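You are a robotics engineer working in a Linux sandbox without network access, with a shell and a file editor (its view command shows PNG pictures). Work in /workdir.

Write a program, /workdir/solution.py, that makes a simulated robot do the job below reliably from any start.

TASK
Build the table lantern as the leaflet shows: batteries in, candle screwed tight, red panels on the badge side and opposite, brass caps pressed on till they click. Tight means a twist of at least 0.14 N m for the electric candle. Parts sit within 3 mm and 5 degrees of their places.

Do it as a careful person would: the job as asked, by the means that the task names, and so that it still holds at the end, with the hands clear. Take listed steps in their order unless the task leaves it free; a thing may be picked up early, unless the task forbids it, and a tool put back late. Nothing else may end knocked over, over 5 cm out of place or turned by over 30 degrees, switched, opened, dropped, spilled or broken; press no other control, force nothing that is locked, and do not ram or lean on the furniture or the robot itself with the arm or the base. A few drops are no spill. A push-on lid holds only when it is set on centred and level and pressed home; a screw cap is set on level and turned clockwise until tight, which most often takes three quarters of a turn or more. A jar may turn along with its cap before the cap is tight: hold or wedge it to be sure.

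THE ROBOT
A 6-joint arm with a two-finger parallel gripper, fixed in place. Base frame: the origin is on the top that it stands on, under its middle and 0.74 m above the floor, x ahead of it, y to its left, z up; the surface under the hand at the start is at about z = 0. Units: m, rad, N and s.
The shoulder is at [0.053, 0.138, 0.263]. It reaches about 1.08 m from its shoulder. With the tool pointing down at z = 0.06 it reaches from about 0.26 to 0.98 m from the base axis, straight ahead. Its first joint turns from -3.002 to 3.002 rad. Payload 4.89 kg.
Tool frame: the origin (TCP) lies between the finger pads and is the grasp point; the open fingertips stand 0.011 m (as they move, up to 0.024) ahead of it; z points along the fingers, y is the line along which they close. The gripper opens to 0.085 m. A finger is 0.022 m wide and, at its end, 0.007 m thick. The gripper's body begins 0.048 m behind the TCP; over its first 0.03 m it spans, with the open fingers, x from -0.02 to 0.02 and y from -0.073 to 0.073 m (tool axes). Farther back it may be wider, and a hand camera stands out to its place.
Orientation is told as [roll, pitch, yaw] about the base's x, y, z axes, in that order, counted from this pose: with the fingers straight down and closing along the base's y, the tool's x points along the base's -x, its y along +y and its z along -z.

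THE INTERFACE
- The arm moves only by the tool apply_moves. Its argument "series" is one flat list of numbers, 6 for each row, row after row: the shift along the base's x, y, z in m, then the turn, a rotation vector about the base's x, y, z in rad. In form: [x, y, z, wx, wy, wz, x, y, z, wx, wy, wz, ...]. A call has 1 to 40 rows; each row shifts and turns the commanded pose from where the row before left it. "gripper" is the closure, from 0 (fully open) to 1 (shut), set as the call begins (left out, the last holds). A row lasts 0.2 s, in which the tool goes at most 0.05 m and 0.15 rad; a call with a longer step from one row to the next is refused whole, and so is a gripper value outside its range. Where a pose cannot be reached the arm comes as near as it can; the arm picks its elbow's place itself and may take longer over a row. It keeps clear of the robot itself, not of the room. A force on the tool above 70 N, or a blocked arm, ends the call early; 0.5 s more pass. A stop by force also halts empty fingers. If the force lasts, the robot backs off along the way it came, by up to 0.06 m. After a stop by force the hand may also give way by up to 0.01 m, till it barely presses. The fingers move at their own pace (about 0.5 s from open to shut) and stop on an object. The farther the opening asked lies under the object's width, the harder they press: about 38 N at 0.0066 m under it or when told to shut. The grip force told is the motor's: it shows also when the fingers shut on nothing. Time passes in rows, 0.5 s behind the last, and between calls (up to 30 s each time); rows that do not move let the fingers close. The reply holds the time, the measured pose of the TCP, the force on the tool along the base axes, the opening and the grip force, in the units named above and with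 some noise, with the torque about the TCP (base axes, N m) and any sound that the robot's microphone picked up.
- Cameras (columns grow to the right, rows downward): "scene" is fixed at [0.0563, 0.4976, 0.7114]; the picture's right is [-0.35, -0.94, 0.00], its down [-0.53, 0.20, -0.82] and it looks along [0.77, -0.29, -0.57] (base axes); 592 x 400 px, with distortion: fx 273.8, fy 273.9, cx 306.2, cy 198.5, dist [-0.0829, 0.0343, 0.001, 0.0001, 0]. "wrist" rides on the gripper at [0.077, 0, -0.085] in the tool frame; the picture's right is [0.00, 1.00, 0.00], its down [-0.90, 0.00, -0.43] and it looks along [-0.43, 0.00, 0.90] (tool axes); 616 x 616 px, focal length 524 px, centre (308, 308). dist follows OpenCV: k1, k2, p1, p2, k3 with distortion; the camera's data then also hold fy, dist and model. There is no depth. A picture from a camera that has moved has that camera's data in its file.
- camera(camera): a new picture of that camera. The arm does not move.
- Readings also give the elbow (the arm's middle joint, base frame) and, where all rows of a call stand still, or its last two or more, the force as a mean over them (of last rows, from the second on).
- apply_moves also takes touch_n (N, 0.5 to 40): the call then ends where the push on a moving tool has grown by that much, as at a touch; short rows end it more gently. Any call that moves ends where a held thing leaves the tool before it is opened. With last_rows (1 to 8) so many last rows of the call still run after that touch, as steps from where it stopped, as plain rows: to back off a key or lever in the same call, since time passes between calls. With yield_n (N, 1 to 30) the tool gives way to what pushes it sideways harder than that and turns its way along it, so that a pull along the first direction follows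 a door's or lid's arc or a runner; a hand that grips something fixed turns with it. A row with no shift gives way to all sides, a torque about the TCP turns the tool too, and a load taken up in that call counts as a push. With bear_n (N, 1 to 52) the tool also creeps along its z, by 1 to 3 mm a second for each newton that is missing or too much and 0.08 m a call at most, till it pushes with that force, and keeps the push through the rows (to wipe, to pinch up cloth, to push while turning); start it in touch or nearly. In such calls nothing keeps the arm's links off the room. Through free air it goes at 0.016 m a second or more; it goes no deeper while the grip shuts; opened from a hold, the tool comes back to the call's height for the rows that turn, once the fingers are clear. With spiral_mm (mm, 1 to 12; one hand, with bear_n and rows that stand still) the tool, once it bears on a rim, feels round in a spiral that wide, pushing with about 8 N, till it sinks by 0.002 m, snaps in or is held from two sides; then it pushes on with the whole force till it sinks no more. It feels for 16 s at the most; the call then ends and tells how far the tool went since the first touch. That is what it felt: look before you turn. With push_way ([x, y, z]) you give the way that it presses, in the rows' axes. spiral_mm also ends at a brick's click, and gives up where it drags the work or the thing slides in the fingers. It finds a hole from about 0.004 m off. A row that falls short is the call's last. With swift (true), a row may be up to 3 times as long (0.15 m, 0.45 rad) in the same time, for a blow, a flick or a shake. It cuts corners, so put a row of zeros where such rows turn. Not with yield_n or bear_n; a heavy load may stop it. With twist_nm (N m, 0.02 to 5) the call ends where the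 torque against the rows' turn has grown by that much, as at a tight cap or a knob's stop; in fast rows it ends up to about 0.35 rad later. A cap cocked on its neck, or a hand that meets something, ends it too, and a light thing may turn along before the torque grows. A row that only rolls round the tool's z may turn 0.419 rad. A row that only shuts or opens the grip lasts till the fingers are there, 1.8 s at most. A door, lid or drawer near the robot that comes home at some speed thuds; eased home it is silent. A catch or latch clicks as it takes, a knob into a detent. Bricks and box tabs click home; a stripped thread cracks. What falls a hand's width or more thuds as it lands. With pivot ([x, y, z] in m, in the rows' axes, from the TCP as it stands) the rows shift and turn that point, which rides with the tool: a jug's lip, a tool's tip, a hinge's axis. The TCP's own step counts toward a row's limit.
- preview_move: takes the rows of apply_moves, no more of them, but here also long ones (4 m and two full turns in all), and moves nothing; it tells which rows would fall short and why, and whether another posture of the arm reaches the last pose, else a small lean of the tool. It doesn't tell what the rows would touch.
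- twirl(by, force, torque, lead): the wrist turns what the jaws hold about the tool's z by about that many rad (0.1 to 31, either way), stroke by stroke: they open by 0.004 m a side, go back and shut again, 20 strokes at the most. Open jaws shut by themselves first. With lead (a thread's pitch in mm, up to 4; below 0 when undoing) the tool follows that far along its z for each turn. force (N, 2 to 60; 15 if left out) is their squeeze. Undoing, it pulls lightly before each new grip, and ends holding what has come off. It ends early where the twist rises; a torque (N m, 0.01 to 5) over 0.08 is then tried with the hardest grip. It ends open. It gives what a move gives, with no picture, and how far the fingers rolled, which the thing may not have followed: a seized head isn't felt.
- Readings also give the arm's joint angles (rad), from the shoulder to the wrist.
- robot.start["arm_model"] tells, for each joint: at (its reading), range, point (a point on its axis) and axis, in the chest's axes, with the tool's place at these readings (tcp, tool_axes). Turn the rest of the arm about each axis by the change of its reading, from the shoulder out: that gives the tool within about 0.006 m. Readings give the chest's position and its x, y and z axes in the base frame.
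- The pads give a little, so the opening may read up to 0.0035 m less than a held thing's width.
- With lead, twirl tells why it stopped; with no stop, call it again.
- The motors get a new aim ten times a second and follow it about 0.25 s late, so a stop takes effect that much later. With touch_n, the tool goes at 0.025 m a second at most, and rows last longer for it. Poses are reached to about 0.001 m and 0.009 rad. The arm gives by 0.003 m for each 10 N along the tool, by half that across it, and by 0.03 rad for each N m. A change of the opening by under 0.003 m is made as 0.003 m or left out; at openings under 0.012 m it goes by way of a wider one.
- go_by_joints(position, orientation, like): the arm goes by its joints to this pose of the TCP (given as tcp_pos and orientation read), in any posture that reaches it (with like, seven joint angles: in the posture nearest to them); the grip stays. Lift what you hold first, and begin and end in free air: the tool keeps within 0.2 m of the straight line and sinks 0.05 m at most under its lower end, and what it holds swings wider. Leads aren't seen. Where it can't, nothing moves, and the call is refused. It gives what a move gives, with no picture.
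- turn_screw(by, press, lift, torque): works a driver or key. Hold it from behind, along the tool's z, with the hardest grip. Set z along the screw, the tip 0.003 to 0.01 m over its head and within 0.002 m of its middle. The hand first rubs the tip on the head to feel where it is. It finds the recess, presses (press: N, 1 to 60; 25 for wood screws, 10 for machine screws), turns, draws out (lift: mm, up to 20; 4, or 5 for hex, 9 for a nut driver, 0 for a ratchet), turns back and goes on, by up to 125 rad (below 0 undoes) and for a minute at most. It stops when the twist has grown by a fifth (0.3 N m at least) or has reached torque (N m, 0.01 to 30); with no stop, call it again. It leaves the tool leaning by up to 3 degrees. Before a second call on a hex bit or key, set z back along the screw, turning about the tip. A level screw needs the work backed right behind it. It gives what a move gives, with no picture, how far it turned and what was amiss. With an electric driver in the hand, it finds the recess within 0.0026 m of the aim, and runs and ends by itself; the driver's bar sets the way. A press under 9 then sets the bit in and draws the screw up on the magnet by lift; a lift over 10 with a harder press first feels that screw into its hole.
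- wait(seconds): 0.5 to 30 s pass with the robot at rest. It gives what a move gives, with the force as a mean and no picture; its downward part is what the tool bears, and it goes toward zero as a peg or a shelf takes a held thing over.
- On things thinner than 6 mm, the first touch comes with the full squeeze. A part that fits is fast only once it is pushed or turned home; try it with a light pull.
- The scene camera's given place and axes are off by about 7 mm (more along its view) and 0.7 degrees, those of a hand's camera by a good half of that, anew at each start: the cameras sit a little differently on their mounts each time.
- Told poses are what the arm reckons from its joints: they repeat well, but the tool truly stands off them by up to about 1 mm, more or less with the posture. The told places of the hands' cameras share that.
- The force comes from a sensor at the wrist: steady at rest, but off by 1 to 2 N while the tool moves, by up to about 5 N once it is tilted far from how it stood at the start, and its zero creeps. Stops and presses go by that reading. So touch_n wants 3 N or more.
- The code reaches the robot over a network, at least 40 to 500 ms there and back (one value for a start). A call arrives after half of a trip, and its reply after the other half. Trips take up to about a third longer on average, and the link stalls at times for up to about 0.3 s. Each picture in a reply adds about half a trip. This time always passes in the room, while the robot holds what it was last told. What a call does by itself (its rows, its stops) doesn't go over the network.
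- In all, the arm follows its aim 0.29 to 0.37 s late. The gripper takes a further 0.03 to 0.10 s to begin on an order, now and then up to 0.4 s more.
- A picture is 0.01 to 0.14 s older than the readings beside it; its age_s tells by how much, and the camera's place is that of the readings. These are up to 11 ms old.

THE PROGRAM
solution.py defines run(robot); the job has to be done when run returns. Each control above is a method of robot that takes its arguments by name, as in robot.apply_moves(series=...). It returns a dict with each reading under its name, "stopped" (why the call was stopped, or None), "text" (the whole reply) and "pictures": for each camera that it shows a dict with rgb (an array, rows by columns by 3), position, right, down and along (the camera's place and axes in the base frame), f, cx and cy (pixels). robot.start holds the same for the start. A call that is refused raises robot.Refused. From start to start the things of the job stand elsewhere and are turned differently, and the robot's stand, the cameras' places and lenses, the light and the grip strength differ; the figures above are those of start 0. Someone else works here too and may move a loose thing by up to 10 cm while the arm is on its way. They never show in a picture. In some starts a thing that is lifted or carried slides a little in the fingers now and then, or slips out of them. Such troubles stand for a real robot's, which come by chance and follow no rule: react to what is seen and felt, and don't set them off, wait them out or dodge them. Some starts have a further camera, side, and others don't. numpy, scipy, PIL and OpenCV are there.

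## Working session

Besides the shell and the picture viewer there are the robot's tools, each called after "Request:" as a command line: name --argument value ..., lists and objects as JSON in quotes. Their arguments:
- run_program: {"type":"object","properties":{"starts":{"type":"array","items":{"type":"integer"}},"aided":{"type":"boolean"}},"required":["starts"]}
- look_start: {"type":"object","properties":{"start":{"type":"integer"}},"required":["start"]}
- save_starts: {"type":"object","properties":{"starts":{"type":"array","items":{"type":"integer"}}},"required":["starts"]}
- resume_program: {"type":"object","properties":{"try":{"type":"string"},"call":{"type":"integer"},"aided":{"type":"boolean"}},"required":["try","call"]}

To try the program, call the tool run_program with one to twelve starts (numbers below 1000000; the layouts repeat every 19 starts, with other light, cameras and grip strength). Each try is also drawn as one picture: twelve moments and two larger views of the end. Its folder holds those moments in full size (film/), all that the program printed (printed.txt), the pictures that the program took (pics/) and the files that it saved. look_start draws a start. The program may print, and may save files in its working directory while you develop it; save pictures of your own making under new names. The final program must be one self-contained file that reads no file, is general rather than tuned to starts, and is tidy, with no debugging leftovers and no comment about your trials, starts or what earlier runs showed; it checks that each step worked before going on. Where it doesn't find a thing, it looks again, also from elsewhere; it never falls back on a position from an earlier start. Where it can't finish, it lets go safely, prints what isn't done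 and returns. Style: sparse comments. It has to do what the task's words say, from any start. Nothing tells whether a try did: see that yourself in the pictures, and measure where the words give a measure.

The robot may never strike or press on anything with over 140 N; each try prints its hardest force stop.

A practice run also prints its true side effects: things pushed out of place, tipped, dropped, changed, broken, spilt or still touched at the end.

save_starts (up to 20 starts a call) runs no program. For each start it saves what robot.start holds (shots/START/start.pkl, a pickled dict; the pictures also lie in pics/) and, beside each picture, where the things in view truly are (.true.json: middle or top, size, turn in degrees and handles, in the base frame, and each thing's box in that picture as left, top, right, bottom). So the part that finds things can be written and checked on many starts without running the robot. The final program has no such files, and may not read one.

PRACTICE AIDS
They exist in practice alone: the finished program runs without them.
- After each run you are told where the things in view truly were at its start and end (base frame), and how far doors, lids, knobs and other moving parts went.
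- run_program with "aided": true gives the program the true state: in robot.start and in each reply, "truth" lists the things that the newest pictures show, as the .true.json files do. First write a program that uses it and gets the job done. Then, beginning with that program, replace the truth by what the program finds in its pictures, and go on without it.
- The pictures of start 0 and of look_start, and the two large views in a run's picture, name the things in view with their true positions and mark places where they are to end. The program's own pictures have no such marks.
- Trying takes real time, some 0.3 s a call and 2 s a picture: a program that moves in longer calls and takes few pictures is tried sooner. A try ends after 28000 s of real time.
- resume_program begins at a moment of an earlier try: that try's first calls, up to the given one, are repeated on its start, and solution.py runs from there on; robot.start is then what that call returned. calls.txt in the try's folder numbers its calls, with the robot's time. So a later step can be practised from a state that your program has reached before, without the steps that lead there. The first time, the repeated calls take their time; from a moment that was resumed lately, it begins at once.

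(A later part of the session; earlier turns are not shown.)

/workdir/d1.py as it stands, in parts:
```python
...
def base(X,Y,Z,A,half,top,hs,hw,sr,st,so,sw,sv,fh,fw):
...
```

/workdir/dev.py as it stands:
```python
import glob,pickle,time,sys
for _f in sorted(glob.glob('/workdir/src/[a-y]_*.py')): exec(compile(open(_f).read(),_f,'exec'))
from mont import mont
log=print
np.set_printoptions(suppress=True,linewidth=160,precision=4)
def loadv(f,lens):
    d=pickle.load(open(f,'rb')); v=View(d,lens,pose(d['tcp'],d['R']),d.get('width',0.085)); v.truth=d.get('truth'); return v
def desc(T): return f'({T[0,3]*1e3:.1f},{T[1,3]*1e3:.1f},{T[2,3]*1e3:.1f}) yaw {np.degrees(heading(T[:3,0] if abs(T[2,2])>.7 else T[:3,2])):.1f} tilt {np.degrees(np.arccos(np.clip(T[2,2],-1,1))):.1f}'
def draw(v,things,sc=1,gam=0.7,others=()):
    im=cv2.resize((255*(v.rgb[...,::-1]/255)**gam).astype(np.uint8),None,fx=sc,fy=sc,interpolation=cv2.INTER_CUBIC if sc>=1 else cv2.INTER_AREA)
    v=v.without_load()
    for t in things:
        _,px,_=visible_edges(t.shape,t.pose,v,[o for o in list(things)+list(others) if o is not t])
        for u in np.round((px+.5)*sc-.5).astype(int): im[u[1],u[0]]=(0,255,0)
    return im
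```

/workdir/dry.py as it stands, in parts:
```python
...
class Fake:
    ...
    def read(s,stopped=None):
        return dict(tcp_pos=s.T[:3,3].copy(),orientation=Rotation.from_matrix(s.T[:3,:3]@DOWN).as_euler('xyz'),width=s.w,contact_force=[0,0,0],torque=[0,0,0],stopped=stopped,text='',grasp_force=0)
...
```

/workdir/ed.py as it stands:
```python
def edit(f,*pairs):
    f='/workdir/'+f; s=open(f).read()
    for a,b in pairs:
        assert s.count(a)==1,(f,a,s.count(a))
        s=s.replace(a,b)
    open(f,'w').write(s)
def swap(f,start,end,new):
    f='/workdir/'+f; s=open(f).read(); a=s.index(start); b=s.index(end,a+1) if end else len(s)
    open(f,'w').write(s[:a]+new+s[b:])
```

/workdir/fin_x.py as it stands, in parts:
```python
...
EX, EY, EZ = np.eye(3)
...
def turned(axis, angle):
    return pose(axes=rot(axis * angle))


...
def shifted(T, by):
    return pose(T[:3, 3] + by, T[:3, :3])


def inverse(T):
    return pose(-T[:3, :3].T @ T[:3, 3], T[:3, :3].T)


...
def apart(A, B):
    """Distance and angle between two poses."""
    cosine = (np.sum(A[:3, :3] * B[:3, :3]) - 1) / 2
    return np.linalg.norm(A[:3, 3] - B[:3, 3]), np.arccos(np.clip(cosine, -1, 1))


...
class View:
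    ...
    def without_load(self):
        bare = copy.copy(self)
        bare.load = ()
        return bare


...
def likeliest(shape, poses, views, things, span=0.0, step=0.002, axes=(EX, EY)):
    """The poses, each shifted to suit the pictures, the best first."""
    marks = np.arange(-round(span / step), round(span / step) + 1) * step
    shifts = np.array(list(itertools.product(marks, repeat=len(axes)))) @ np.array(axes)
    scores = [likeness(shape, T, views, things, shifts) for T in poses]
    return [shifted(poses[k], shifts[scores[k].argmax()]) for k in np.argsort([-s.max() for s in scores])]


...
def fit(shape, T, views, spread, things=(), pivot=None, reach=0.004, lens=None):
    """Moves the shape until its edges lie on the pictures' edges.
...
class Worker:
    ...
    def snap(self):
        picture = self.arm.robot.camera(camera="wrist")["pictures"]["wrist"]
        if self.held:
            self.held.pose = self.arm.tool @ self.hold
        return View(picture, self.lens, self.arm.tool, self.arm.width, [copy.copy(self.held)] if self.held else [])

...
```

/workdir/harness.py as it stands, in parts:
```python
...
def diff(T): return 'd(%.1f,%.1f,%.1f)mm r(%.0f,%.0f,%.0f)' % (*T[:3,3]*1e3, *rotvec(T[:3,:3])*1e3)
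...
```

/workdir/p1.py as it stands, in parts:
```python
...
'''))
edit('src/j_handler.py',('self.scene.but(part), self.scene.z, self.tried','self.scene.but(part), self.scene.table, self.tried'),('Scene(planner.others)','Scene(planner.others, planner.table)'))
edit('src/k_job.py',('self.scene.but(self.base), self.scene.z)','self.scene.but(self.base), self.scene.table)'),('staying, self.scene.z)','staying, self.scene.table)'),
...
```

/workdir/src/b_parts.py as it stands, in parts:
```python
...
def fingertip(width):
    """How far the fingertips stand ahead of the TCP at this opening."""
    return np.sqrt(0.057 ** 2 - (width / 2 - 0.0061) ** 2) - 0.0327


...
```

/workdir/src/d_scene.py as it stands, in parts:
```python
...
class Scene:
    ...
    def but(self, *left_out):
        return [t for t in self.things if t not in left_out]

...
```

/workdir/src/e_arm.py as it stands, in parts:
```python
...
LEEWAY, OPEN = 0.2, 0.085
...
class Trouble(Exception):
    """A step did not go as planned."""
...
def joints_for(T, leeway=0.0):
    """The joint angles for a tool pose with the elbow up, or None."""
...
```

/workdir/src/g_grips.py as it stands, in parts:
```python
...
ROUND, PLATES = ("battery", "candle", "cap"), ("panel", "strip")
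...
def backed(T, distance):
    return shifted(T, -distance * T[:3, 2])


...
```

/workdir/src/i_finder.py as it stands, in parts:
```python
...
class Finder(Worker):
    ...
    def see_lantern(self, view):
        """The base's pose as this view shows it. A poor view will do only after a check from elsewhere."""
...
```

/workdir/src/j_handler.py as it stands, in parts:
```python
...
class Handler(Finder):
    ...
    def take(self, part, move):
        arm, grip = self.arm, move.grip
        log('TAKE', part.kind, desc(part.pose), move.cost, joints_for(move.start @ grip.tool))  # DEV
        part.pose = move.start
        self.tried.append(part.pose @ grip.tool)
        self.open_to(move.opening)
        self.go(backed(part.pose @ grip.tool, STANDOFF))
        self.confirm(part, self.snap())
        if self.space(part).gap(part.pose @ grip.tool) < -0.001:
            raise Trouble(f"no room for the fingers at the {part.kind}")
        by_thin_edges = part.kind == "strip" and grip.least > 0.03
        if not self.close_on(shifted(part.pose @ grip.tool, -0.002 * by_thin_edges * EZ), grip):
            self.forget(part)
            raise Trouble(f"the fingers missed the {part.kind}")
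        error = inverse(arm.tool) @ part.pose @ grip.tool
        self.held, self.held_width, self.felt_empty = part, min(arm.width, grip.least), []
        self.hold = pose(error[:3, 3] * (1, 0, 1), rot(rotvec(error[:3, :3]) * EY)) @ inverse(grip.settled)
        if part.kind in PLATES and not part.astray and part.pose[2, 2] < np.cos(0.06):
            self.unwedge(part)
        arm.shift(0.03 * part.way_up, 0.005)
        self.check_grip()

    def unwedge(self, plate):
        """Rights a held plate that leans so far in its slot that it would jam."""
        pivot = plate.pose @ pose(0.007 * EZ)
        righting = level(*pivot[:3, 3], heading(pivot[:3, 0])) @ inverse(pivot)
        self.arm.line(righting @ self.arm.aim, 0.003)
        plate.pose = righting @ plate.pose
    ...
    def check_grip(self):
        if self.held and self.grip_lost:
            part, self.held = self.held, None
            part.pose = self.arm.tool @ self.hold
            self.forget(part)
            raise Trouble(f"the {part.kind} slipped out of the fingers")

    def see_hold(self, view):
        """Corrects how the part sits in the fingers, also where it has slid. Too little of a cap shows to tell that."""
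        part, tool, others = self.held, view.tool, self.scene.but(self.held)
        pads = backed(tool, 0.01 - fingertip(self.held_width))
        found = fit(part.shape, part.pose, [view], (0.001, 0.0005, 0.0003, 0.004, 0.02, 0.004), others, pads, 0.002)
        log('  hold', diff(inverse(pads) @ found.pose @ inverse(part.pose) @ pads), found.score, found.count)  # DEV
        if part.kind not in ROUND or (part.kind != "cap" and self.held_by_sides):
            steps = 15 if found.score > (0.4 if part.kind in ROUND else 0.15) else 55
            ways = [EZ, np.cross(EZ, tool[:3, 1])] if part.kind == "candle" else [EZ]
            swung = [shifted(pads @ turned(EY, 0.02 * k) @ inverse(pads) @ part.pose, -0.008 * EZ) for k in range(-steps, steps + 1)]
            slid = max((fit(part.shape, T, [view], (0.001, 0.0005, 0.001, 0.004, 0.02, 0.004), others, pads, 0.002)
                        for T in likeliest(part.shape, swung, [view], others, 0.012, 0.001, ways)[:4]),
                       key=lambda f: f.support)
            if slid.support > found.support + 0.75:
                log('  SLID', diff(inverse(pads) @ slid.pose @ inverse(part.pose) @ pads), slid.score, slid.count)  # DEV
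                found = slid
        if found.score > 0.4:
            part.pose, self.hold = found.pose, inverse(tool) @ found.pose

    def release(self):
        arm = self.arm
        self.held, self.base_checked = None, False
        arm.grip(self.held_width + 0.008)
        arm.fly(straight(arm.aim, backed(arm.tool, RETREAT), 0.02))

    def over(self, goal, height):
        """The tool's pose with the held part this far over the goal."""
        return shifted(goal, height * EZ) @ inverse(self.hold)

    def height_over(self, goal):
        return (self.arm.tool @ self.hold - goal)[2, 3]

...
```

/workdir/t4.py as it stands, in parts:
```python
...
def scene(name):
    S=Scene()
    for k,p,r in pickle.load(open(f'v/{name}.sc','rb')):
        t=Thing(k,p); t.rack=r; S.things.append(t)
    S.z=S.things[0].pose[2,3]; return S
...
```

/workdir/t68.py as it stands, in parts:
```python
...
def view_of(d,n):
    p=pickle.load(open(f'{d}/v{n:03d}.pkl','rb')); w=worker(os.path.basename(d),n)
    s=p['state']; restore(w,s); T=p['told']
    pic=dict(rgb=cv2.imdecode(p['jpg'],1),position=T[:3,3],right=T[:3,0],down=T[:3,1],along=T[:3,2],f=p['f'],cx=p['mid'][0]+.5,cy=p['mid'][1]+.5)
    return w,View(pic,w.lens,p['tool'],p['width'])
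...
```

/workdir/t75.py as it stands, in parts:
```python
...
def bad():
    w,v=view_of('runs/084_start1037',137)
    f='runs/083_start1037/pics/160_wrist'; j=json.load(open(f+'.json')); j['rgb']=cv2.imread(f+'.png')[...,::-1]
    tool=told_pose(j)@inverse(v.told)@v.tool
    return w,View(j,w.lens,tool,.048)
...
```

```bash
cd /workdir && for d in runs/091*; do echo $d; sed -n '/TAKE/,$p' $d/log.txt | grep -v -E "push|twist|PRESS|lantern d|PUT" | cut -c1-100; done
```

```text
runs/091_start201
[70 211s] TAKE candle (802.5,-270.0,43.8) yaw 24.2 tilt 90.0 2 [-0.48  1.    1.06  2.06  1.57  0.66]
[73 215s]   confirm d(0.0,0.2,-0.1)mm r(-1,0,-0) 0.781 142
[75 220s]   gripped 0.07 d(-0.4,-0.1,-0.9)mm r(3,2,-1) [ 0.3 -0.3  0.4] 41.2
[76 222s] DOWN (626.3,128.9,43.8) yaw 60.0 tilt 90.0
[78 227s]   hold d(-0.5,-0.0,0.1)mm r(-3,-4,-1) 0.811 103
[79 231s]   down d(-0.0,0.8,-0.1)mm r(2,1,-4) [-0.1 -0.3  0.6]
[81 233s] TAKE battery (809.7,-438.2,19.8) yaw -0.0 tilt 0.0 0 [-0.68  1.14  0.75  1.89  1.57 -0.68]
[84 237s]   confirm d(0.6,0.1,0.0)mm r(0,0,0) 0.682 121
[86 241s]   gripped 0.0136 d(0.5,0.2,-0.2)mm r(-2,2,4) [ 0.  -0.2  0.4] 42.2
[90 251s]   true [ 0.5 -0.2  0.2] tilt 0
[90 251s]   hold d(0.3,-0.1,0.1)mm r(-1,5,0) 0.615 108
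[91 254s]   lower d(-0.0,0.5,13.8)mm r(1,3,3) [-2.6  1.6  8.9]
[107 272s]   pressed True 0.499
[108 274s] TAKE battery (753.3,-153.7,19.8) yaw 0.0 tilt 0.0 0.0461 [-0.41  0.77  1.49  2.27  1.57 -
[111 278s]   confirm d(0.2,-0.2,0.0)mm r(0,0,0) 0.753 121
[113 282s]   gripped 0.0136 d(0.3,0.3,-0.3)mm r(3,2,2) [-0.3 -0.4  0.1] 41.8
[117 292s]   true [ 0.5 -0.   0.4] tilt 0
[117 292s]   hold d(-0.3,0.3,0.1)mm r(-2,-8,-0) 0.601 85
[118 295s]   lower d(0.1,0.8,16.1)mm r(-0,-3,-1) [-0.2 -0.7  0.9]
[139 323s]   pressed True 0.6
[140 325s] TAKE candle (626.3,128.9,43.8) yaw 60.0 tilt 90.0 0.0333 [0.26 0.93 1.3  1.62 2.09 2.52]
[143 329s]   confirm d(0.0,-3.0,-1.0)mm r(3,-0,0) 0.658 218
[145 333s]   gripped 0.0476 d(-0.3,0.4,-0.8)mm r(3,-0,-2) [-1.8 -2.8  2.3] 41.3
[149 345s]   hold d(0.4,-0.1,-0.4)mm r(-1,2,-1) 0.798 110
[150 348s]   lower d(0.0,0.1,1.9)mm r(-2,2,4) [ 0.4  2.4 -1.1]
[155 358s]   candle d(0.1,-0.1,-0.6)mm r(-1,-1,-0) 0.702 224
[157 362s]   gripped 0.0476 d(-0.1,-0.1,-0.8)mm r(0,-2,2) [-0.8  0.2  2.8] 41.7
[158 371s] SCREW 5.8 0.03 [-0.5 -0.1  0.7]
[162 389s] SCREW 11.6 0.05 [-0.7  0.3  0.3]
[169 404s] SCREW 12.5 0.22 [-0.9 -0.3  0.7]
[172 407s]   candle d(0.0,-0.4,-6.8)mm r(-4,-2,-0) 0.664 208
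runs/091_start209
[94 257s] TAKE candle (642.9,8.2,23.8) yaw -6.4 tilt 90.0 2 [-0.21  0.66  1.81  2.48  1.57  1.47]
[97 264s]   confirm d(0.0,-0.1,-0.5)mm r(-3,-0,-0) 0.816 142
[99 268s]   gripped 0.0698 d(0.1,-0.6,-1.7)mm r(2,3,-0) [-0.6 -0.4  3.8] 35.1
[100 269s] DOWN (666.3,88.9,23.8) yaw 60.0 tilt 90.0
[102 274s]   hold d(-0.1,-0.3,0.9)mm r(5,-0,-7) 0.806 107
[103 277s]   down d(0.8,0.4,-0.0)mm r(5,-3,-3) [-0.1  1.   1.6]
[105 279s] TAKE battery (580.4,-55.8,-0.2) yaw -0.0 tilt 0.0 0 [-0.37  0.51  2.1   2.61  1.57 -0.37]
[108 282s]   confirm d(-0.1,0.2,0.0)mm r(0,0,0) 0.784 122
[110 285s]   gripped 0.0137 d(-0.4,0.2,-0.2)mm r(-4,4,2) [0.1 0.5 1.1] 34.6
[114 292s]   true [-0.9  0.   0.1] tilt 0
[114 292s]   hold d(-0.6,-0.6,0.1)mm r(-4,6,-0) 0.653 101
[115 296s]   lower d(0.4,-0.3,13.9)mm r(0,2,4) [0.4 0.3 1.8]
[133 316s]   pressed True 0.396
[134 317s] TAKE battery (489.9,205.9,-0.2) yaw 0.0 tilt 0.0 0.0461 [0.16 0.45 2.24 2.68 1.57 0.16]
[137 320s]   confirm d(0.5,-0.2,0.0)mm r(0,0,0) 0.76 122
[139 324s]   gripped 0.0137 d(-0.1,0.0,-0.6)mm r(-3,-0,5) [-0.2  0.   0.5] 34.2
[141 328s] SETBACK stopped in row 4: the held thing left the tool; the commanded pose is now the mea
[141 328s] SETBACK the battery slipped out of the fingers
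[146 334s]   slots [(0.07, 29)]
[150 339s]   hint battery (491.4,206.4,-0.2) yaw -0.0 tilt 0.0 0.776 -> 0.791 ['(491.4,206.5,-0.2) y
[150 339s] search battery ['(491.4,206.5,-0.2) yaw -0.0 tilt 0.0']
[150 339s] TAKE battery (491.4,206.5,-0.2) yaw -0.0 tilt 0.0 0.0461 [0.16 0.45 2.23 2.68 1.57 0.16]
[153 341s]   confirm d(0.4,-0.1,0.0)mm r(0,0,0) 0.772 122
[155 345s]   gripped 0.0137 d(0.2,0.4,-1.2)mm r(0,2,-2) [-0.4 -0.5  1.8] 35
[159 354s]   true [-0.5 -0.5  0.3] tilt 0
[159 354s]   hold d(0.1,-0.5,0.1)mm r(-4,7,-0) 0.639 103
[160 357s]   lower d(0.5,-0.6,15.5)mm r(-1,-2,6) [ 1.1 -0.2  0.7]
[179 380s]   pressed True 0.302
[180 382s] TAKE candle (666.3,88.9,23.8) yaw 60.0 tilt 90.0 0.0333 [0.19 1.   1.22 1.65 2.12 2.45]
[184 389s]   confirm d(0.0,2.8,-0.2)mm r(-1,-0,-0) 0.657 218
[186 395s]   gripped 0.0476 d(-0.4,0.8,0.3)mm r(0,1,-3) [ 0.8  2.2 -0.8] 34.6
[190 406s]   hold d(0.4,-0.7,-0.0)mm r(-1,5,-1) 0.087 110
[190 407s]   SLID d(7.4,-0.1,8.1)mm r(1,-51,1) 0.241 180
[192 410s]   hold d(-0.6,-0.1,0.0)mm r(-0,4,-0) 0.0487 110
[192 411s]   SLID d(6.0,-0.3,12.1)mm r(1,-53,0) 0.259 180
[194 414s]   hold d(-0.3,0.1,-0.0)mm r(0,3,0) 0.0515 110
[194 414s]   SLID d(2.7,-0.3,16.8)mm r(-0,-99,-1) 0.239 204
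[195 417s]   lower d(-0.3,-0.5,56.2)mm r(3,4,3) [-0.9  0.7 -1.3]
[196 442s]   spiral d(-0.1,-1.3,55.5)mm r(8,4,8) [-1.8  2.5  4.1]
[198 444s]   hold d(-0.1,-0.7,-0.1)mm r(-1,5,-1) 0.044 109
[198 445s]   SLID d(4.6,-0.2,13.3)mm r(0,-105,0) 0.267 204
[199 448s]   lower d(-1.3,-0.5,55.2)mm r(-1,0,-11) [-0.8  0.2 -1.2]
[200 474s]   spiral d(-2.0,-0.5,54.2)mm r(-12,2,-21) [-1.7 -3.2  6. ]
[202 476s]   hold d(-1.2,0.2,-0.1)mm r(0,14,0) 0.0561 110
[202 477s]   SLID d(5.6,-0.2,13.0)mm r(1,-111,1) 0.262 206
[203 480s]   lower d(0.9,1.9,55.3)mm r(6,-5,15) [ 0.2  1.8 -2.5]
[204 489s]   spiral d(0.2,0.6,33.0)mm r(-3,16,17) [-0.1  1.7 -0.6]
[205 492s] DOWN (690.0,130.0,-0.2) yaw 0.0 tilt 0.0
[207 500s]   hold d(-0.6,-0.2,0.1)mm r(-0,5,0) 0.0917 110
[207 501s]   SLID d(-3.6,-0.1,21.6)mm r(-7,-375,-11) 0.805 225
[208 504s]   down d(-1.4,-1.1,6.5)mm r(2,-89,6) [ 0.4  0.3 -3.7]
[210 506s] SETBACK a pose is out of reach
[211 507s] TAKE candle (690.0,130.0,-0.2) yaw 0.0 tilt 0.0 0 [-0.01  0.68  1.73  2.42  1.57 -0.01]
[211 507s] SETBACK no free way for the arm
[212 509s] TAKE candle (690.0,130.0,-0.2) yaw 0.0 tilt 0.0 0 [-0.01  0.68  1.73  2.42  1.57 -0.01]
[212 509s] SETBACK no free way for the arm
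[213 510s] TAKE candle (690.0,130.0,-0.2) yaw 0.0 tilt 0.0 0 [-0.01  0.68  1.73  2.42  1.57 -0.53]
[217 515s]   confirm d(2.3,-3.5,0.0)mm r(0,0,0) 0.672 225
[219 519s]   gripped 0.0472 d(0.3,-0.2,-1.0)mm r(0,-2,2) [-0.3  0.3  0.6] 34.6
[223 528s]   hold d(0.2,-0.2,-0.0)mm r(0,0,0) 0.726 185
[224 531s]   lower d(-0.2,-0.6,13.1)mm r(-2,-2,1) [0.3 0.3 0.6]
[225 536s]   spiral d(-0.1,-0.3,-0.8)mm r(-2,2,-1) [ 0.5 -0.2  1.1]
[230 543s]   candle d(-0.1,0.1,-0.8)mm r(1,2,0) 0.732 225
[232 549s]   gripped 0.048 d(0.2,0.3,-1.1)mm r(-2,-3,0) [ 0.1  0.2 -0.4] 34.6
[233 558s] SCREW 5.56 0.04 [-0.1  0.1  0.7]
[237 574s] SCREW 11.1 0.02 [-0.9  0.3  3.1]
[243 587s] SCREW 12.4 0.22 [0.3 0.6 0.3]
[246 590s]   candle d(-0.1,-0.1,-6.7)mm r(-0,1,-1) 0.721 208
runs/091_start221
[74 207s] TAKE candle (563.6,-442.2,43.0) yaw 91.4 tilt 90.0 2 [-0.89  0.67  1.72  2.39  1.57 -0.91]
[77 212s]   confirm d(0.0,0.2,0.1)mm r(-0,0,-0) 0.89 140
[79 216s]   gripped 0.07 d(-0.2,-0.3,-0.6)mm r(0,2,-2) [ 0.1 -0.2  0.1] 31.8
[80 218s] DOWN (646.3,128.9,43.0) yaw 60.0 tilt 90.0
[82 225s]   hold d(-0.1,0.0,0.1)mm r(-1,-1,-0) 0.882 104
[83 228s]   down d(-0.3,0.2,0.3)mm r(4,1,0) [ 0.8 -0.6 -0.1]
[85 230s] TAKE battery (664.0,-245.8,19.0) yaw 0.0 tilt 0.0 0 [-0.59  0.67  1.7   2.37  1.57 -0.59]
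[88 233s]   confirm d(0.8,0.5,0.0)mm r(0,0,0) 0.732 121
[90 236s]   gripped 0.0136 d(0.0,0.3,-0.3)mm r(-2,-2,-0) [ 0.2 -0.1 -0.1] 32.1
[94 244s]   TRUE [-0.  -0.9  2.1] tilt 0
[94 245s]   hold d(0.0,0.2,0.1)mm r(1,5,-0) 0.683 107
[95 247s]   lower d(-0.3,-0.5,15.4)mm r(-1,-5,4) [0.  0.1 0.1]
[115 270s]   pressed True 0.402
[116 272s] TAKE battery (652.4,-172.6,19.0) yaw 0.0 tilt 0.0 0.0461 [-0.5   0.61  1.81  2.43  1.57 -
[119 275s]   confirm d(-0.2,0.1,0.0)mm r(0,0,0) 0.788 121
[121 278s]   gripped 0.0139 d(-0.2,0.1,-0.2)mm r(0,2,-0) [ 1.  -0.2  0.2] 31.6
[125 285s]   true [0.1 0.1 0.6] tilt 0
[125 285s]   hold d(-0.1,0.4,0.1)mm r(1,1,0) 0.677 87
[126 288s]   lower d(-0.2,-0.2,16.1)mm r(-3,2,-3) [0.4 0.  0.4]
[149 315s]   pressed True 0.597
[150 317s] TAKE candle (646.3,128.9,43.0) yaw 60.0 tilt 90.0 0.0333 [0.25 0.97 1.22 1.59 2.09 2.51]
[153 322s]   confirm d(0.0,-2.7,-0.1)mm r(0,-0,0) 0.721 221
[155 327s]   gripped 0.0476 d(0.2,0.3,-0.6)mm r(1,-4,3) [-0.1 -1.1  1.8] 31.5
[157 331s] SETBACK stopped in row 7: the held thing left the tool; the commanded pose is now the mea
[157 331s] SETBACK the candle slipped out of the fingers
[162 337s]   slots [(0.0, 0)]
[166 345s]   hint candle (529.5,245.0,43.0) yaw -6.7 tilt 90.0 0.691 -> 0.776 ['(529.4,245.1,43.0) y
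[166 345s] search candle ['(529.4,245.1,43.0) yaw -6.6 tilt 90.0']
[166 345s] TAKE candle (529.4,245.1,43.0) yaw -6.6 tilt 90.0 0.272 [ 0.12  0.88  1.36  1.48  1.41 -2
[169 348s]   confirm d(0.0,0.4,-1.1)mm r(1,0,0) 0.694 221
[171 352s]   gripped 0.0476 d(-0.3,-0.6,0.0)mm r(2,5,2) [-1.8 -1.6 -0.6] 31.5
[175 364s]   hold d(0.1,-0.0,-0.3)mm r(3,-1,3) 0.75 120
[176 367s]   lower d(1.0,-0.2,12.9)mm r(1,-2,-4) [ 1.3 -0.3  3. ]
[177 373s]   spiral d(-0.2,0.3,-1.0)mm r(1,1,-2) [ 1.  -0.5  2.3]
[182 380s]   candle d(0.1,0.1,-1.1)mm r(2,-2,0) 0.767 224
[184 385s]   gripped 0.0476 d(-0.1,-0.2,-0.9)mm r(-2,-2,-3) [ 0.  -0.2 -0.1] 31.3
[185 395s] SCREW 5.8 0.04 [-0.5  0.2  0. ]
[189 410s] SCREW 11.6 0.02 [ 0.5  0.4 -0.4]
[196 423s] SCREW 12.4 0.21 [-0.3 -0.2 -0.5]
[199 427s]   candle d(0.1,0.1,-7.0)mm r(2,-1,1) 0.725 207
```

```bash
cd /workdir && python3 - <<'E'
from ed import edit
import re
s=open('src/j_handler.py').read()
a=s.index('    def see_hold'); b=s.index('    def release')
s=s[:a]+'''    def see_hold(self, view):
        """Corrects how the part sits in the fingers, also where it has slid. Too little of a cap shows to tell that."""
        part, tool, others = self.held, view.tool, self.scene.but(self.held)
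        pads = backed(tool, 0.01 - fingertip(self.held_width))
        found = fit(part.shape, part.pose, [view], (0.001, 0.0005, 0.0003, 0.004, 0.02, 0.004), others, pads, 0.002)
        log('  hold', diff(inverse(pads) @ found.pose @ inverse(part.pose) @ pads), found.score, found.count)  # DEV
        if part.kind not in ROUND or (part.kind != "cap" and self.held_by_sides):
            far = found.score < (0.4 if part.kind in ROUND else 0.15)
            steps, span, ways = 55 if far else 15, 0.012, [EZ]
            if part.kind == "candle":
                span, ways = 0.026 if far else 0.012, [EZ, np.cross(EZ, tool[:3, 1])]
            swung = [shifted(pads @ turned(EY, 0.02 * k) @ inverse(pads) @ part.pose, -0.008 * EZ) for k in range(-steps, steps + 1)]
            slid = max((fit(part.shape, T, [view], (0.001, 0.0005, 0.001, 0.004, 0.02, 0.004), others, pads, 0.002)
                        for T in likeliest(part.shape, swung, [view], others, span, 0.001, ways)[:4]),
                       key=lambda f: f.support)
            if slid.support > found.support + 0.75:
                log('  SLID', diff(inverse(pads) @ slid.pose @ inverse(part.pose) @ pads), slid.score, slid.count)  # DEV
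                found = slid
        if found.score > 0.4:
            part.pose, self.hold = found.pose, inverse(tool) @ found.pose

    def check_hold(self, goal):
        """Makes sure that the held part can still be lowered straight to the goal. Returns the view taken."""
        self.check_grip()
        view = self.snap()
        self.see_hold(view.without_load())
        if apart(self.held.pose, goal)[1] > 0.3 or joints_for(self.over(goal, 0), LEEWAY / 2) is None:
            raise Trouble(f"the {self.held.kind} has turned in the fingers")
        return view

'''+s[b:]
open('src/j_handler.py','w').write(s)
edit('src/j_handler.py',('''            self.check_grip()
            view = self.snap()
            self.see_hold(view.without_load())
            if apart(self.held.pose, self.base.pose @ place)[1] > 0.3:
                raise Trouble(f"the {self.held.kind} has turned in the fingers")
            seen = self.see_lantern(view)
''','''            seen = self.see_lantern(self.check_hold(self.base.pose @ place))
'''),('''        self.check_grip()
        self.see_hold(self.snap().without_load())
''','''        self.check_hold(goal)
'''),('''            self.check_grip()
            view = self.snap()
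            self.see_hold(view.without_load())
''','''            view = self.check_hold(goal)
'''))
E
cat > t82.py <<'E'
from t75 import *
import dev
for w,v in [bad()]+[view_of('runs/091_start209',n) for n in (190,194,198,202,207)]:
    w.held.pose=v.tool@w.hold; t=time.time(); w.see_hold(v); print(round(time.time()-t,1))
E
python3 t82.py; grep -l "TAKE battery.*tilt 90" runs/0[4-5]*/log.txt | tr '\n' ' '; grep -h "SLID" runs/0[3-7]*/log.txt | cut -d] -f2 | sort | uniq | head -40
```

```text
runs/052_start172/log.txt    SLID d(-0.0,-0.2,6.7)mm r(1,-116,-4) 0.538 60
   SLID d(-0.0,-0.3,6.3)mm r(2,-17,-0) 0.732 140
   SLID d(-0.0,0.2,-2.2)mm r(-1,-22,2) 0.896 81
   SLID d(-0.1,-0.0,21.4)mm r(3,-24,-0) 0.79 130
   SLID d(-0.1,-0.1,1.0)mm r(-10,-5,1) 0.808 121
   SLID d(-0.1,-0.1,4.1)mm r(5,12,-4) 0.48 90
   SLID d(-0.1,-0.5,1.1)mm r(0,-15,4) 0.72 109
   SLID d(-0.1,0.2,2.3)mm r(1,-8,-0) 0.756 75
   SLID d(-0.1,0.3,1.6)mm r(-1,-2,0) 0.698 87
   SLID d(-0.2,-0.1,-1.7)mm r(0,-244,-3) 0.483 60
   SLID d(-0.2,-0.1,-3.2)mm r(3,96,-2) 0.39 89
   SLID d(-0.2,-0.1,-4.1)mm r(1,43,-4) 0.393 88
   SLID d(-0.2,-0.1,11.1)mm r(1,-2,2) 0.862 121
   SLID d(-0.2,-0.1,13.4)mm r(-4,-3,0) 0.684 92
   SLID d(-0.2,-0.2,-1.7)mm r(-2,-7,-0) 0.828 103
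   SLID d(-0.2,-0.3,4.9)mm r(1,-10,-1) 0.885 109
   SLID d(-0.2,0.0,7.2)mm r(-1,5,-0) 0.695 147
   SLID d(-0.2,0.3,1.9)mm r(2,-1,0) 0.755 82
   SLID d(-0.3,-0.0,2.7)mm r(-1,7,1) 0.72 121
   SLID d(-0.3,-0.3,-0.6)mm r(1,-19,-0) 0.704 115
   SLID d(-0.3,-0.4,3.7)mm r(-0,-6,1) 0.773 127
   SLID d(-0.3,0.0,-4.4)mm r(0,161,-1) 0.887 120
   SLID d(-0.3,0.1,2.7)mm r(-0,11,-0) 0.772 75
   SLID d(-0.4,-0.5,-0.2)mm r(-1,302,1) 0.689 24
   SLID d(-0.4,0.0,9.4)mm r(-0,-3,1) 0.933 119
   SLID d(-0.4,0.1,3.4)mm r(2,1,0) 0.758 124
   SLID d(-0.5,-0.2,11.4)mm r(-0,-2,0) 0.794 86
   SLID d(-0.5,-0.2,12.6)mm r(-2,-4,-0) 0.621 93
   SLID d(-0.5,0.3,-2.1)mm r(0,117,-0) 0.724 51
   SLID d(-0.6,0.3,6.5)mm r(-1,4,0) 0.753 176
   SLID d(-0.6,0.5,-1.8)mm r(-0,-10,2) 0.777 100
   SLID d(-0.8,-0.3,5.1)mm r(0,-33,-1) 0.753 78
   SLID d(-0.9,0.1,3.1)mm r(0,21,0) 0.88 56
   SLID d(-1.2,-0.3,2.8)mm r(2,-25,-6) 0.859 76
   SLID d(-1.2,0.2,0.7)mm r(1,-108,-0) 0.566 117
   SLID d(-1.5,0.2,2.2)mm r(1,1,-1) 0.652 130
   SLID d(-2.0,0.3,2.3)mm r(1,0,-1) 0.829 72
   SLID d(-2.2,0.1,3.7)mm r(0,-42,-0) 0.881 63
   SLID d(-2.8,-0.3,-2.8)mm r(-0,56,0) 0.794 96
   SLID d(-3.0,-0.1,15.3)mm r(-0,-35,0) 0.816 54Traceback (most recent call last):
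  File "/workdir/t82.py", line 4, in <module>
    w.held.pose=v.tool@w.hold; t=time.time(); w.see_hold(v); print(round(time.time()-t,1))
                                              ~~~~~~~~~~^^^
  File "/workdir/src/j_handler.py", line 75, in see_hold
    log('  hold', diff(inverse(pads) @ found.pose @ inverse(part.pose) @ pads), found.score, found.count)  # DEV
                  ^^^^
NameError: name 'diff' is not defined
```

```bash
cd /workdir && cat t82.py && diff -r src src_bak_084 | head -400
```

```text
from t75 import *
import dev
for w,v in [bad()]+[view_of('runs/091_start209',n) for n in (190,194,198,202,207)]:
    w.held.pose=v.tool@w.hold; t=time.time(); w.see_hold(v); print(round(time.time()-t,1))
diff -r src/b_parts.py src_bak_084/b_parts.py
46,50c46,48
<     s = Shape(3).lathe([(0, 24), (68, 24)]).circle((0, 0, 0), 24, -1, True).circle((0, 0, 0), 20, -1)
<     s.circle((0, 0, 53.6), 24, 0, True).circle((0, 0, 68), 24, 1, True).circle((0, 0, 70), 22)
<     s.spacing = 1.5
<     s.lathe([(70, 3), (78, 5.5), (85.5, 4), (95, 0.6)]).circle((0, 0, 95), 0.6)
<     return s.drum(0, 68, 24).drum(0, 70, 22).drum(70, 86, 3).drum(70, 95, 0.6)
---
>     s = Shape(3).lathe([(0, 24), (68.5, 24)]).lathe([(70, 3), (78, 5.6), (94.5, 0.7)])
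>     s.circle((0, 0, 0), 24, -1, True).circle((0, 0, 0), 20, -1).circle((0, 0, 70), 23, 1, True)
>     return s.drum(0, 68.5, 24).drum(0, 70, 22.5).drum(70, 86, 3).drum(70, 95, 0.6)
diff -r src/d_scene.py src_bak_084/d_scene.py
27,30d26
< def waxy(t):
<     return (t[..., 1] > -0.1) & (t[..., 0] - t[..., 2] > 0.15) & (t[..., 0] - t[..., 1] < 0.36)
< 
< 
92d87
<     "candle": [[marking(waxy, *[range(-32, 33, 16)] * 2, range(7, 70, 14), lambda x, y, _: np.hypot(x, y) < 24)]],
272c267
<         """Places where the pictures show a fallen part, however it lies, the best first."""
---
>         """Places where the pictures show a fallen flat-sided part, however it lies, the best first."""
367,375d361
< 
< 
< def fit_on_socket(seat, views, others):
<     """How a candle stands on its socket, and whether that is level and down on the thread."""
<     shape, views = SHAPES["candle"], showing(views, seat[:3, 3], 0.1)[:4]
<     leans = [pose()] + [turned(rot(EZ * a) @ EX, b) for a in np.arange(12) * PI / 6 for b in (0.1, 0.2, 0.3)]
<     poses = likeliest(shape, [shifted(seat, 0.006 * EZ) @ lean for lean in leans], views, others, 0.012, 0.002, (EX, EY, EZ))
<     found = max((fit(shape, T, views, ANY_WAY, others) for T in poses[:4] + [seat]), key=lambda f: f.support)
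<     return found, found.pose[2, 2] > np.cos(0.08) and (found.pose - seat)[2, 3] < 0.007
diff -r src/g_grips.py src_bak_084/g_grips.py
90,94d89
<     elif kind == "battery" and not thing.upright:
<         found = [Grip((0, aside, 25), EX * PI / 2, t, 50, low_depth(t, 7), 2 + abs(np.cos(t)) + abs(aside) / 20)
<                  for aside in (0, -7, 7) for t in slants]
<     elif kind == "candle" and not thing.upright:
<         found = [Grip(35 * EZ, EX * PI / 2, t, 70, -7.5, 2 + abs(np.cos(t))) for t in slants]
diff -r src/i_finder.py src_bak_084/i_finder.py
124,126c124
<                 fits = [f for f in scene.find_round(kind, close) if near(f.pose, hint.pose, 0.1, 4)]
<                 if fit(guess.shape, hint.pose, close, ON_TABLE, scene.things).support > -1:
<                     fits.append(hint)
---
>                 fits = [f for f in scene.find_round(kind, close) if near(f.pose, hint.pose, 0.1, 4)] + [hint]
128c126
<                 log('  hint', kind, desc(hint.pose), hint.score, '->', max([f.score for f in fits], default=0.0), [desc(t.pose) for t in added[-1:]])  # DEV
---
>                 log('  hint', kind, desc(hint.pose), hint.score, '->', fits[0].score, [desc(t.pose) for t in added[-1:]])  # DEV
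186,197d183
<     def see_candle(self, candle):
<         """Checks that the candle sits level on its socket. Returns how far it has gone down the thread."""
<         view = self.snap()
<         self.move_lantern(self.see_lantern(view))
<         place = self.base.pose @ candle.seat.pose
<         found, sits = fit_on_socket(place, [view], self.scene.but(candle))
<         log('  candle', diff(inverse(place) @ found.pose), found.score, found.count)  # DEV
<         if not sits or found.score < least_score("candle"):
<             self.forget(candle)
<             raise Trouble("the candle does not sit level on its socket")
<         return (place - found.pose)[2, 3]
< 
233,238c219,220
<             place = self.base.pose @ seat.pose
<             if kind == "candle":
<                 found, sits = fit_on_socket(place, views, scene.things)
<                 fits.append((found, seat if sits else None))
<             else:
<                 fits.append((fit(SHAPES[kind], place, views, (0.0005, 0.0005, 0.002, 0, 0, 0), scene.things, reach=0.003), seat))
---
>             fits.append((fit(SHAPES[kind], self.base.pose @ seat.pose, views, (0.0005, 0.0005, 0.002, 0, 0, 0),
>                              scene.things, reach=0.003), seat))
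247c229
<         if kind in MARKINGS and len(scene.all(kind)) < wanted:
---
>         elif len(scene.all(kind)) < wanted:
diff -r src/j_handler.py src_bak_084/j_handler.py
59,62d58
<     @property
<     def held_by_sides(self):
<         return abs(self.hold[1, 2]) < 0.1
< 
71c67
<         """Corrects how the part sits in the fingers, also where it has slid. Too little of a cap shows to tell that."""
---
>         """Corrects how the part sits in the fingers, also where a flat-sided one has slid between them."""
76,80c72,73
<         if part.kind not in ROUND or (part.kind != "cap" and self.held_by_sides):
<             far = found.score < (0.4 if part.kind in ROUND else 0.15)
<             steps, span, ways = 55 if far else 15, 0.012, [EZ]
<             if part.kind == "candle":
<                 span, ways = 0.026 if far else 0.012, [EZ, np.cross(EZ, tool[:3, 1])]
---
>         if part.kind not in ROUND:
>             steps = 15 if found.score > 0.15 else 55
83c76
<                         for T in likeliest(part.shape, swung, [view], others, span, 0.001, ways)[:4]),
---
>                         for T in likeliest(part.shape, swung, [view], others, 0.012, 0.001, [EZ])[:4]),
91,99d83
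<     def check_hold(self, goal):
<         """Makes sure that the held part can still be lowered straight to the goal. Returns the view taken."""
<         self.check_grip()
<         view = self.snap()
<         self.see_hold(view.without_load())
<         if apart(self.held.pose, goal)[1] > 0.3 or joints_for(self.over(goal, 0), LEEWAY / 2) is None:
<             raise Trouble(f"the {self.held.kind} has turned in the fingers")
<         return view
< 
135c119
<         return kind in ("battery", "cap") or self.grip_lost or self.height_over(goal) < (0.02 if kind in PLATES else 0.007)
---
>         return kind in ROUND or self.grip_lost or self.height_over(goal) < (0.02 if kind in PLATES else 0.007)
154c138,143
<             seen = self.see_lantern(self.check_hold(self.base.pose @ place))
---
>             self.check_grip()
>             view = self.snap()
>             self.see_hold(view.without_load())
>             if apart(self.held.pose, self.base.pose @ place)[1] > 0.3:
>                 raise Trouble(f"the {self.held.kind} has turned in the fingers")
>             seen = self.see_lantern(view)
166c155
<         if goal is None or not self.held_by_sides:
---
>         if goal is None or abs(self.hold[1, 2]) > 0.1:
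203c192,193
<         self.check_hold(goal)
---
>         self.check_grip()
>         self.see_hold(self.snap().without_load())
217c207,209
<             view = self.check_hold(goal)
---
>             self.check_grip()
>             view = self.snap()
>             self.see_hold(view.without_load())
313c305
<         self.see_candle(candle)
---
>         self.move_lantern(self.see_lantern(self.snap()))
338c330
<         if twist < TIGHT or self.see_candle(candle) < THREAD_PITCH:
---
>         if twist < TIGHT:
```

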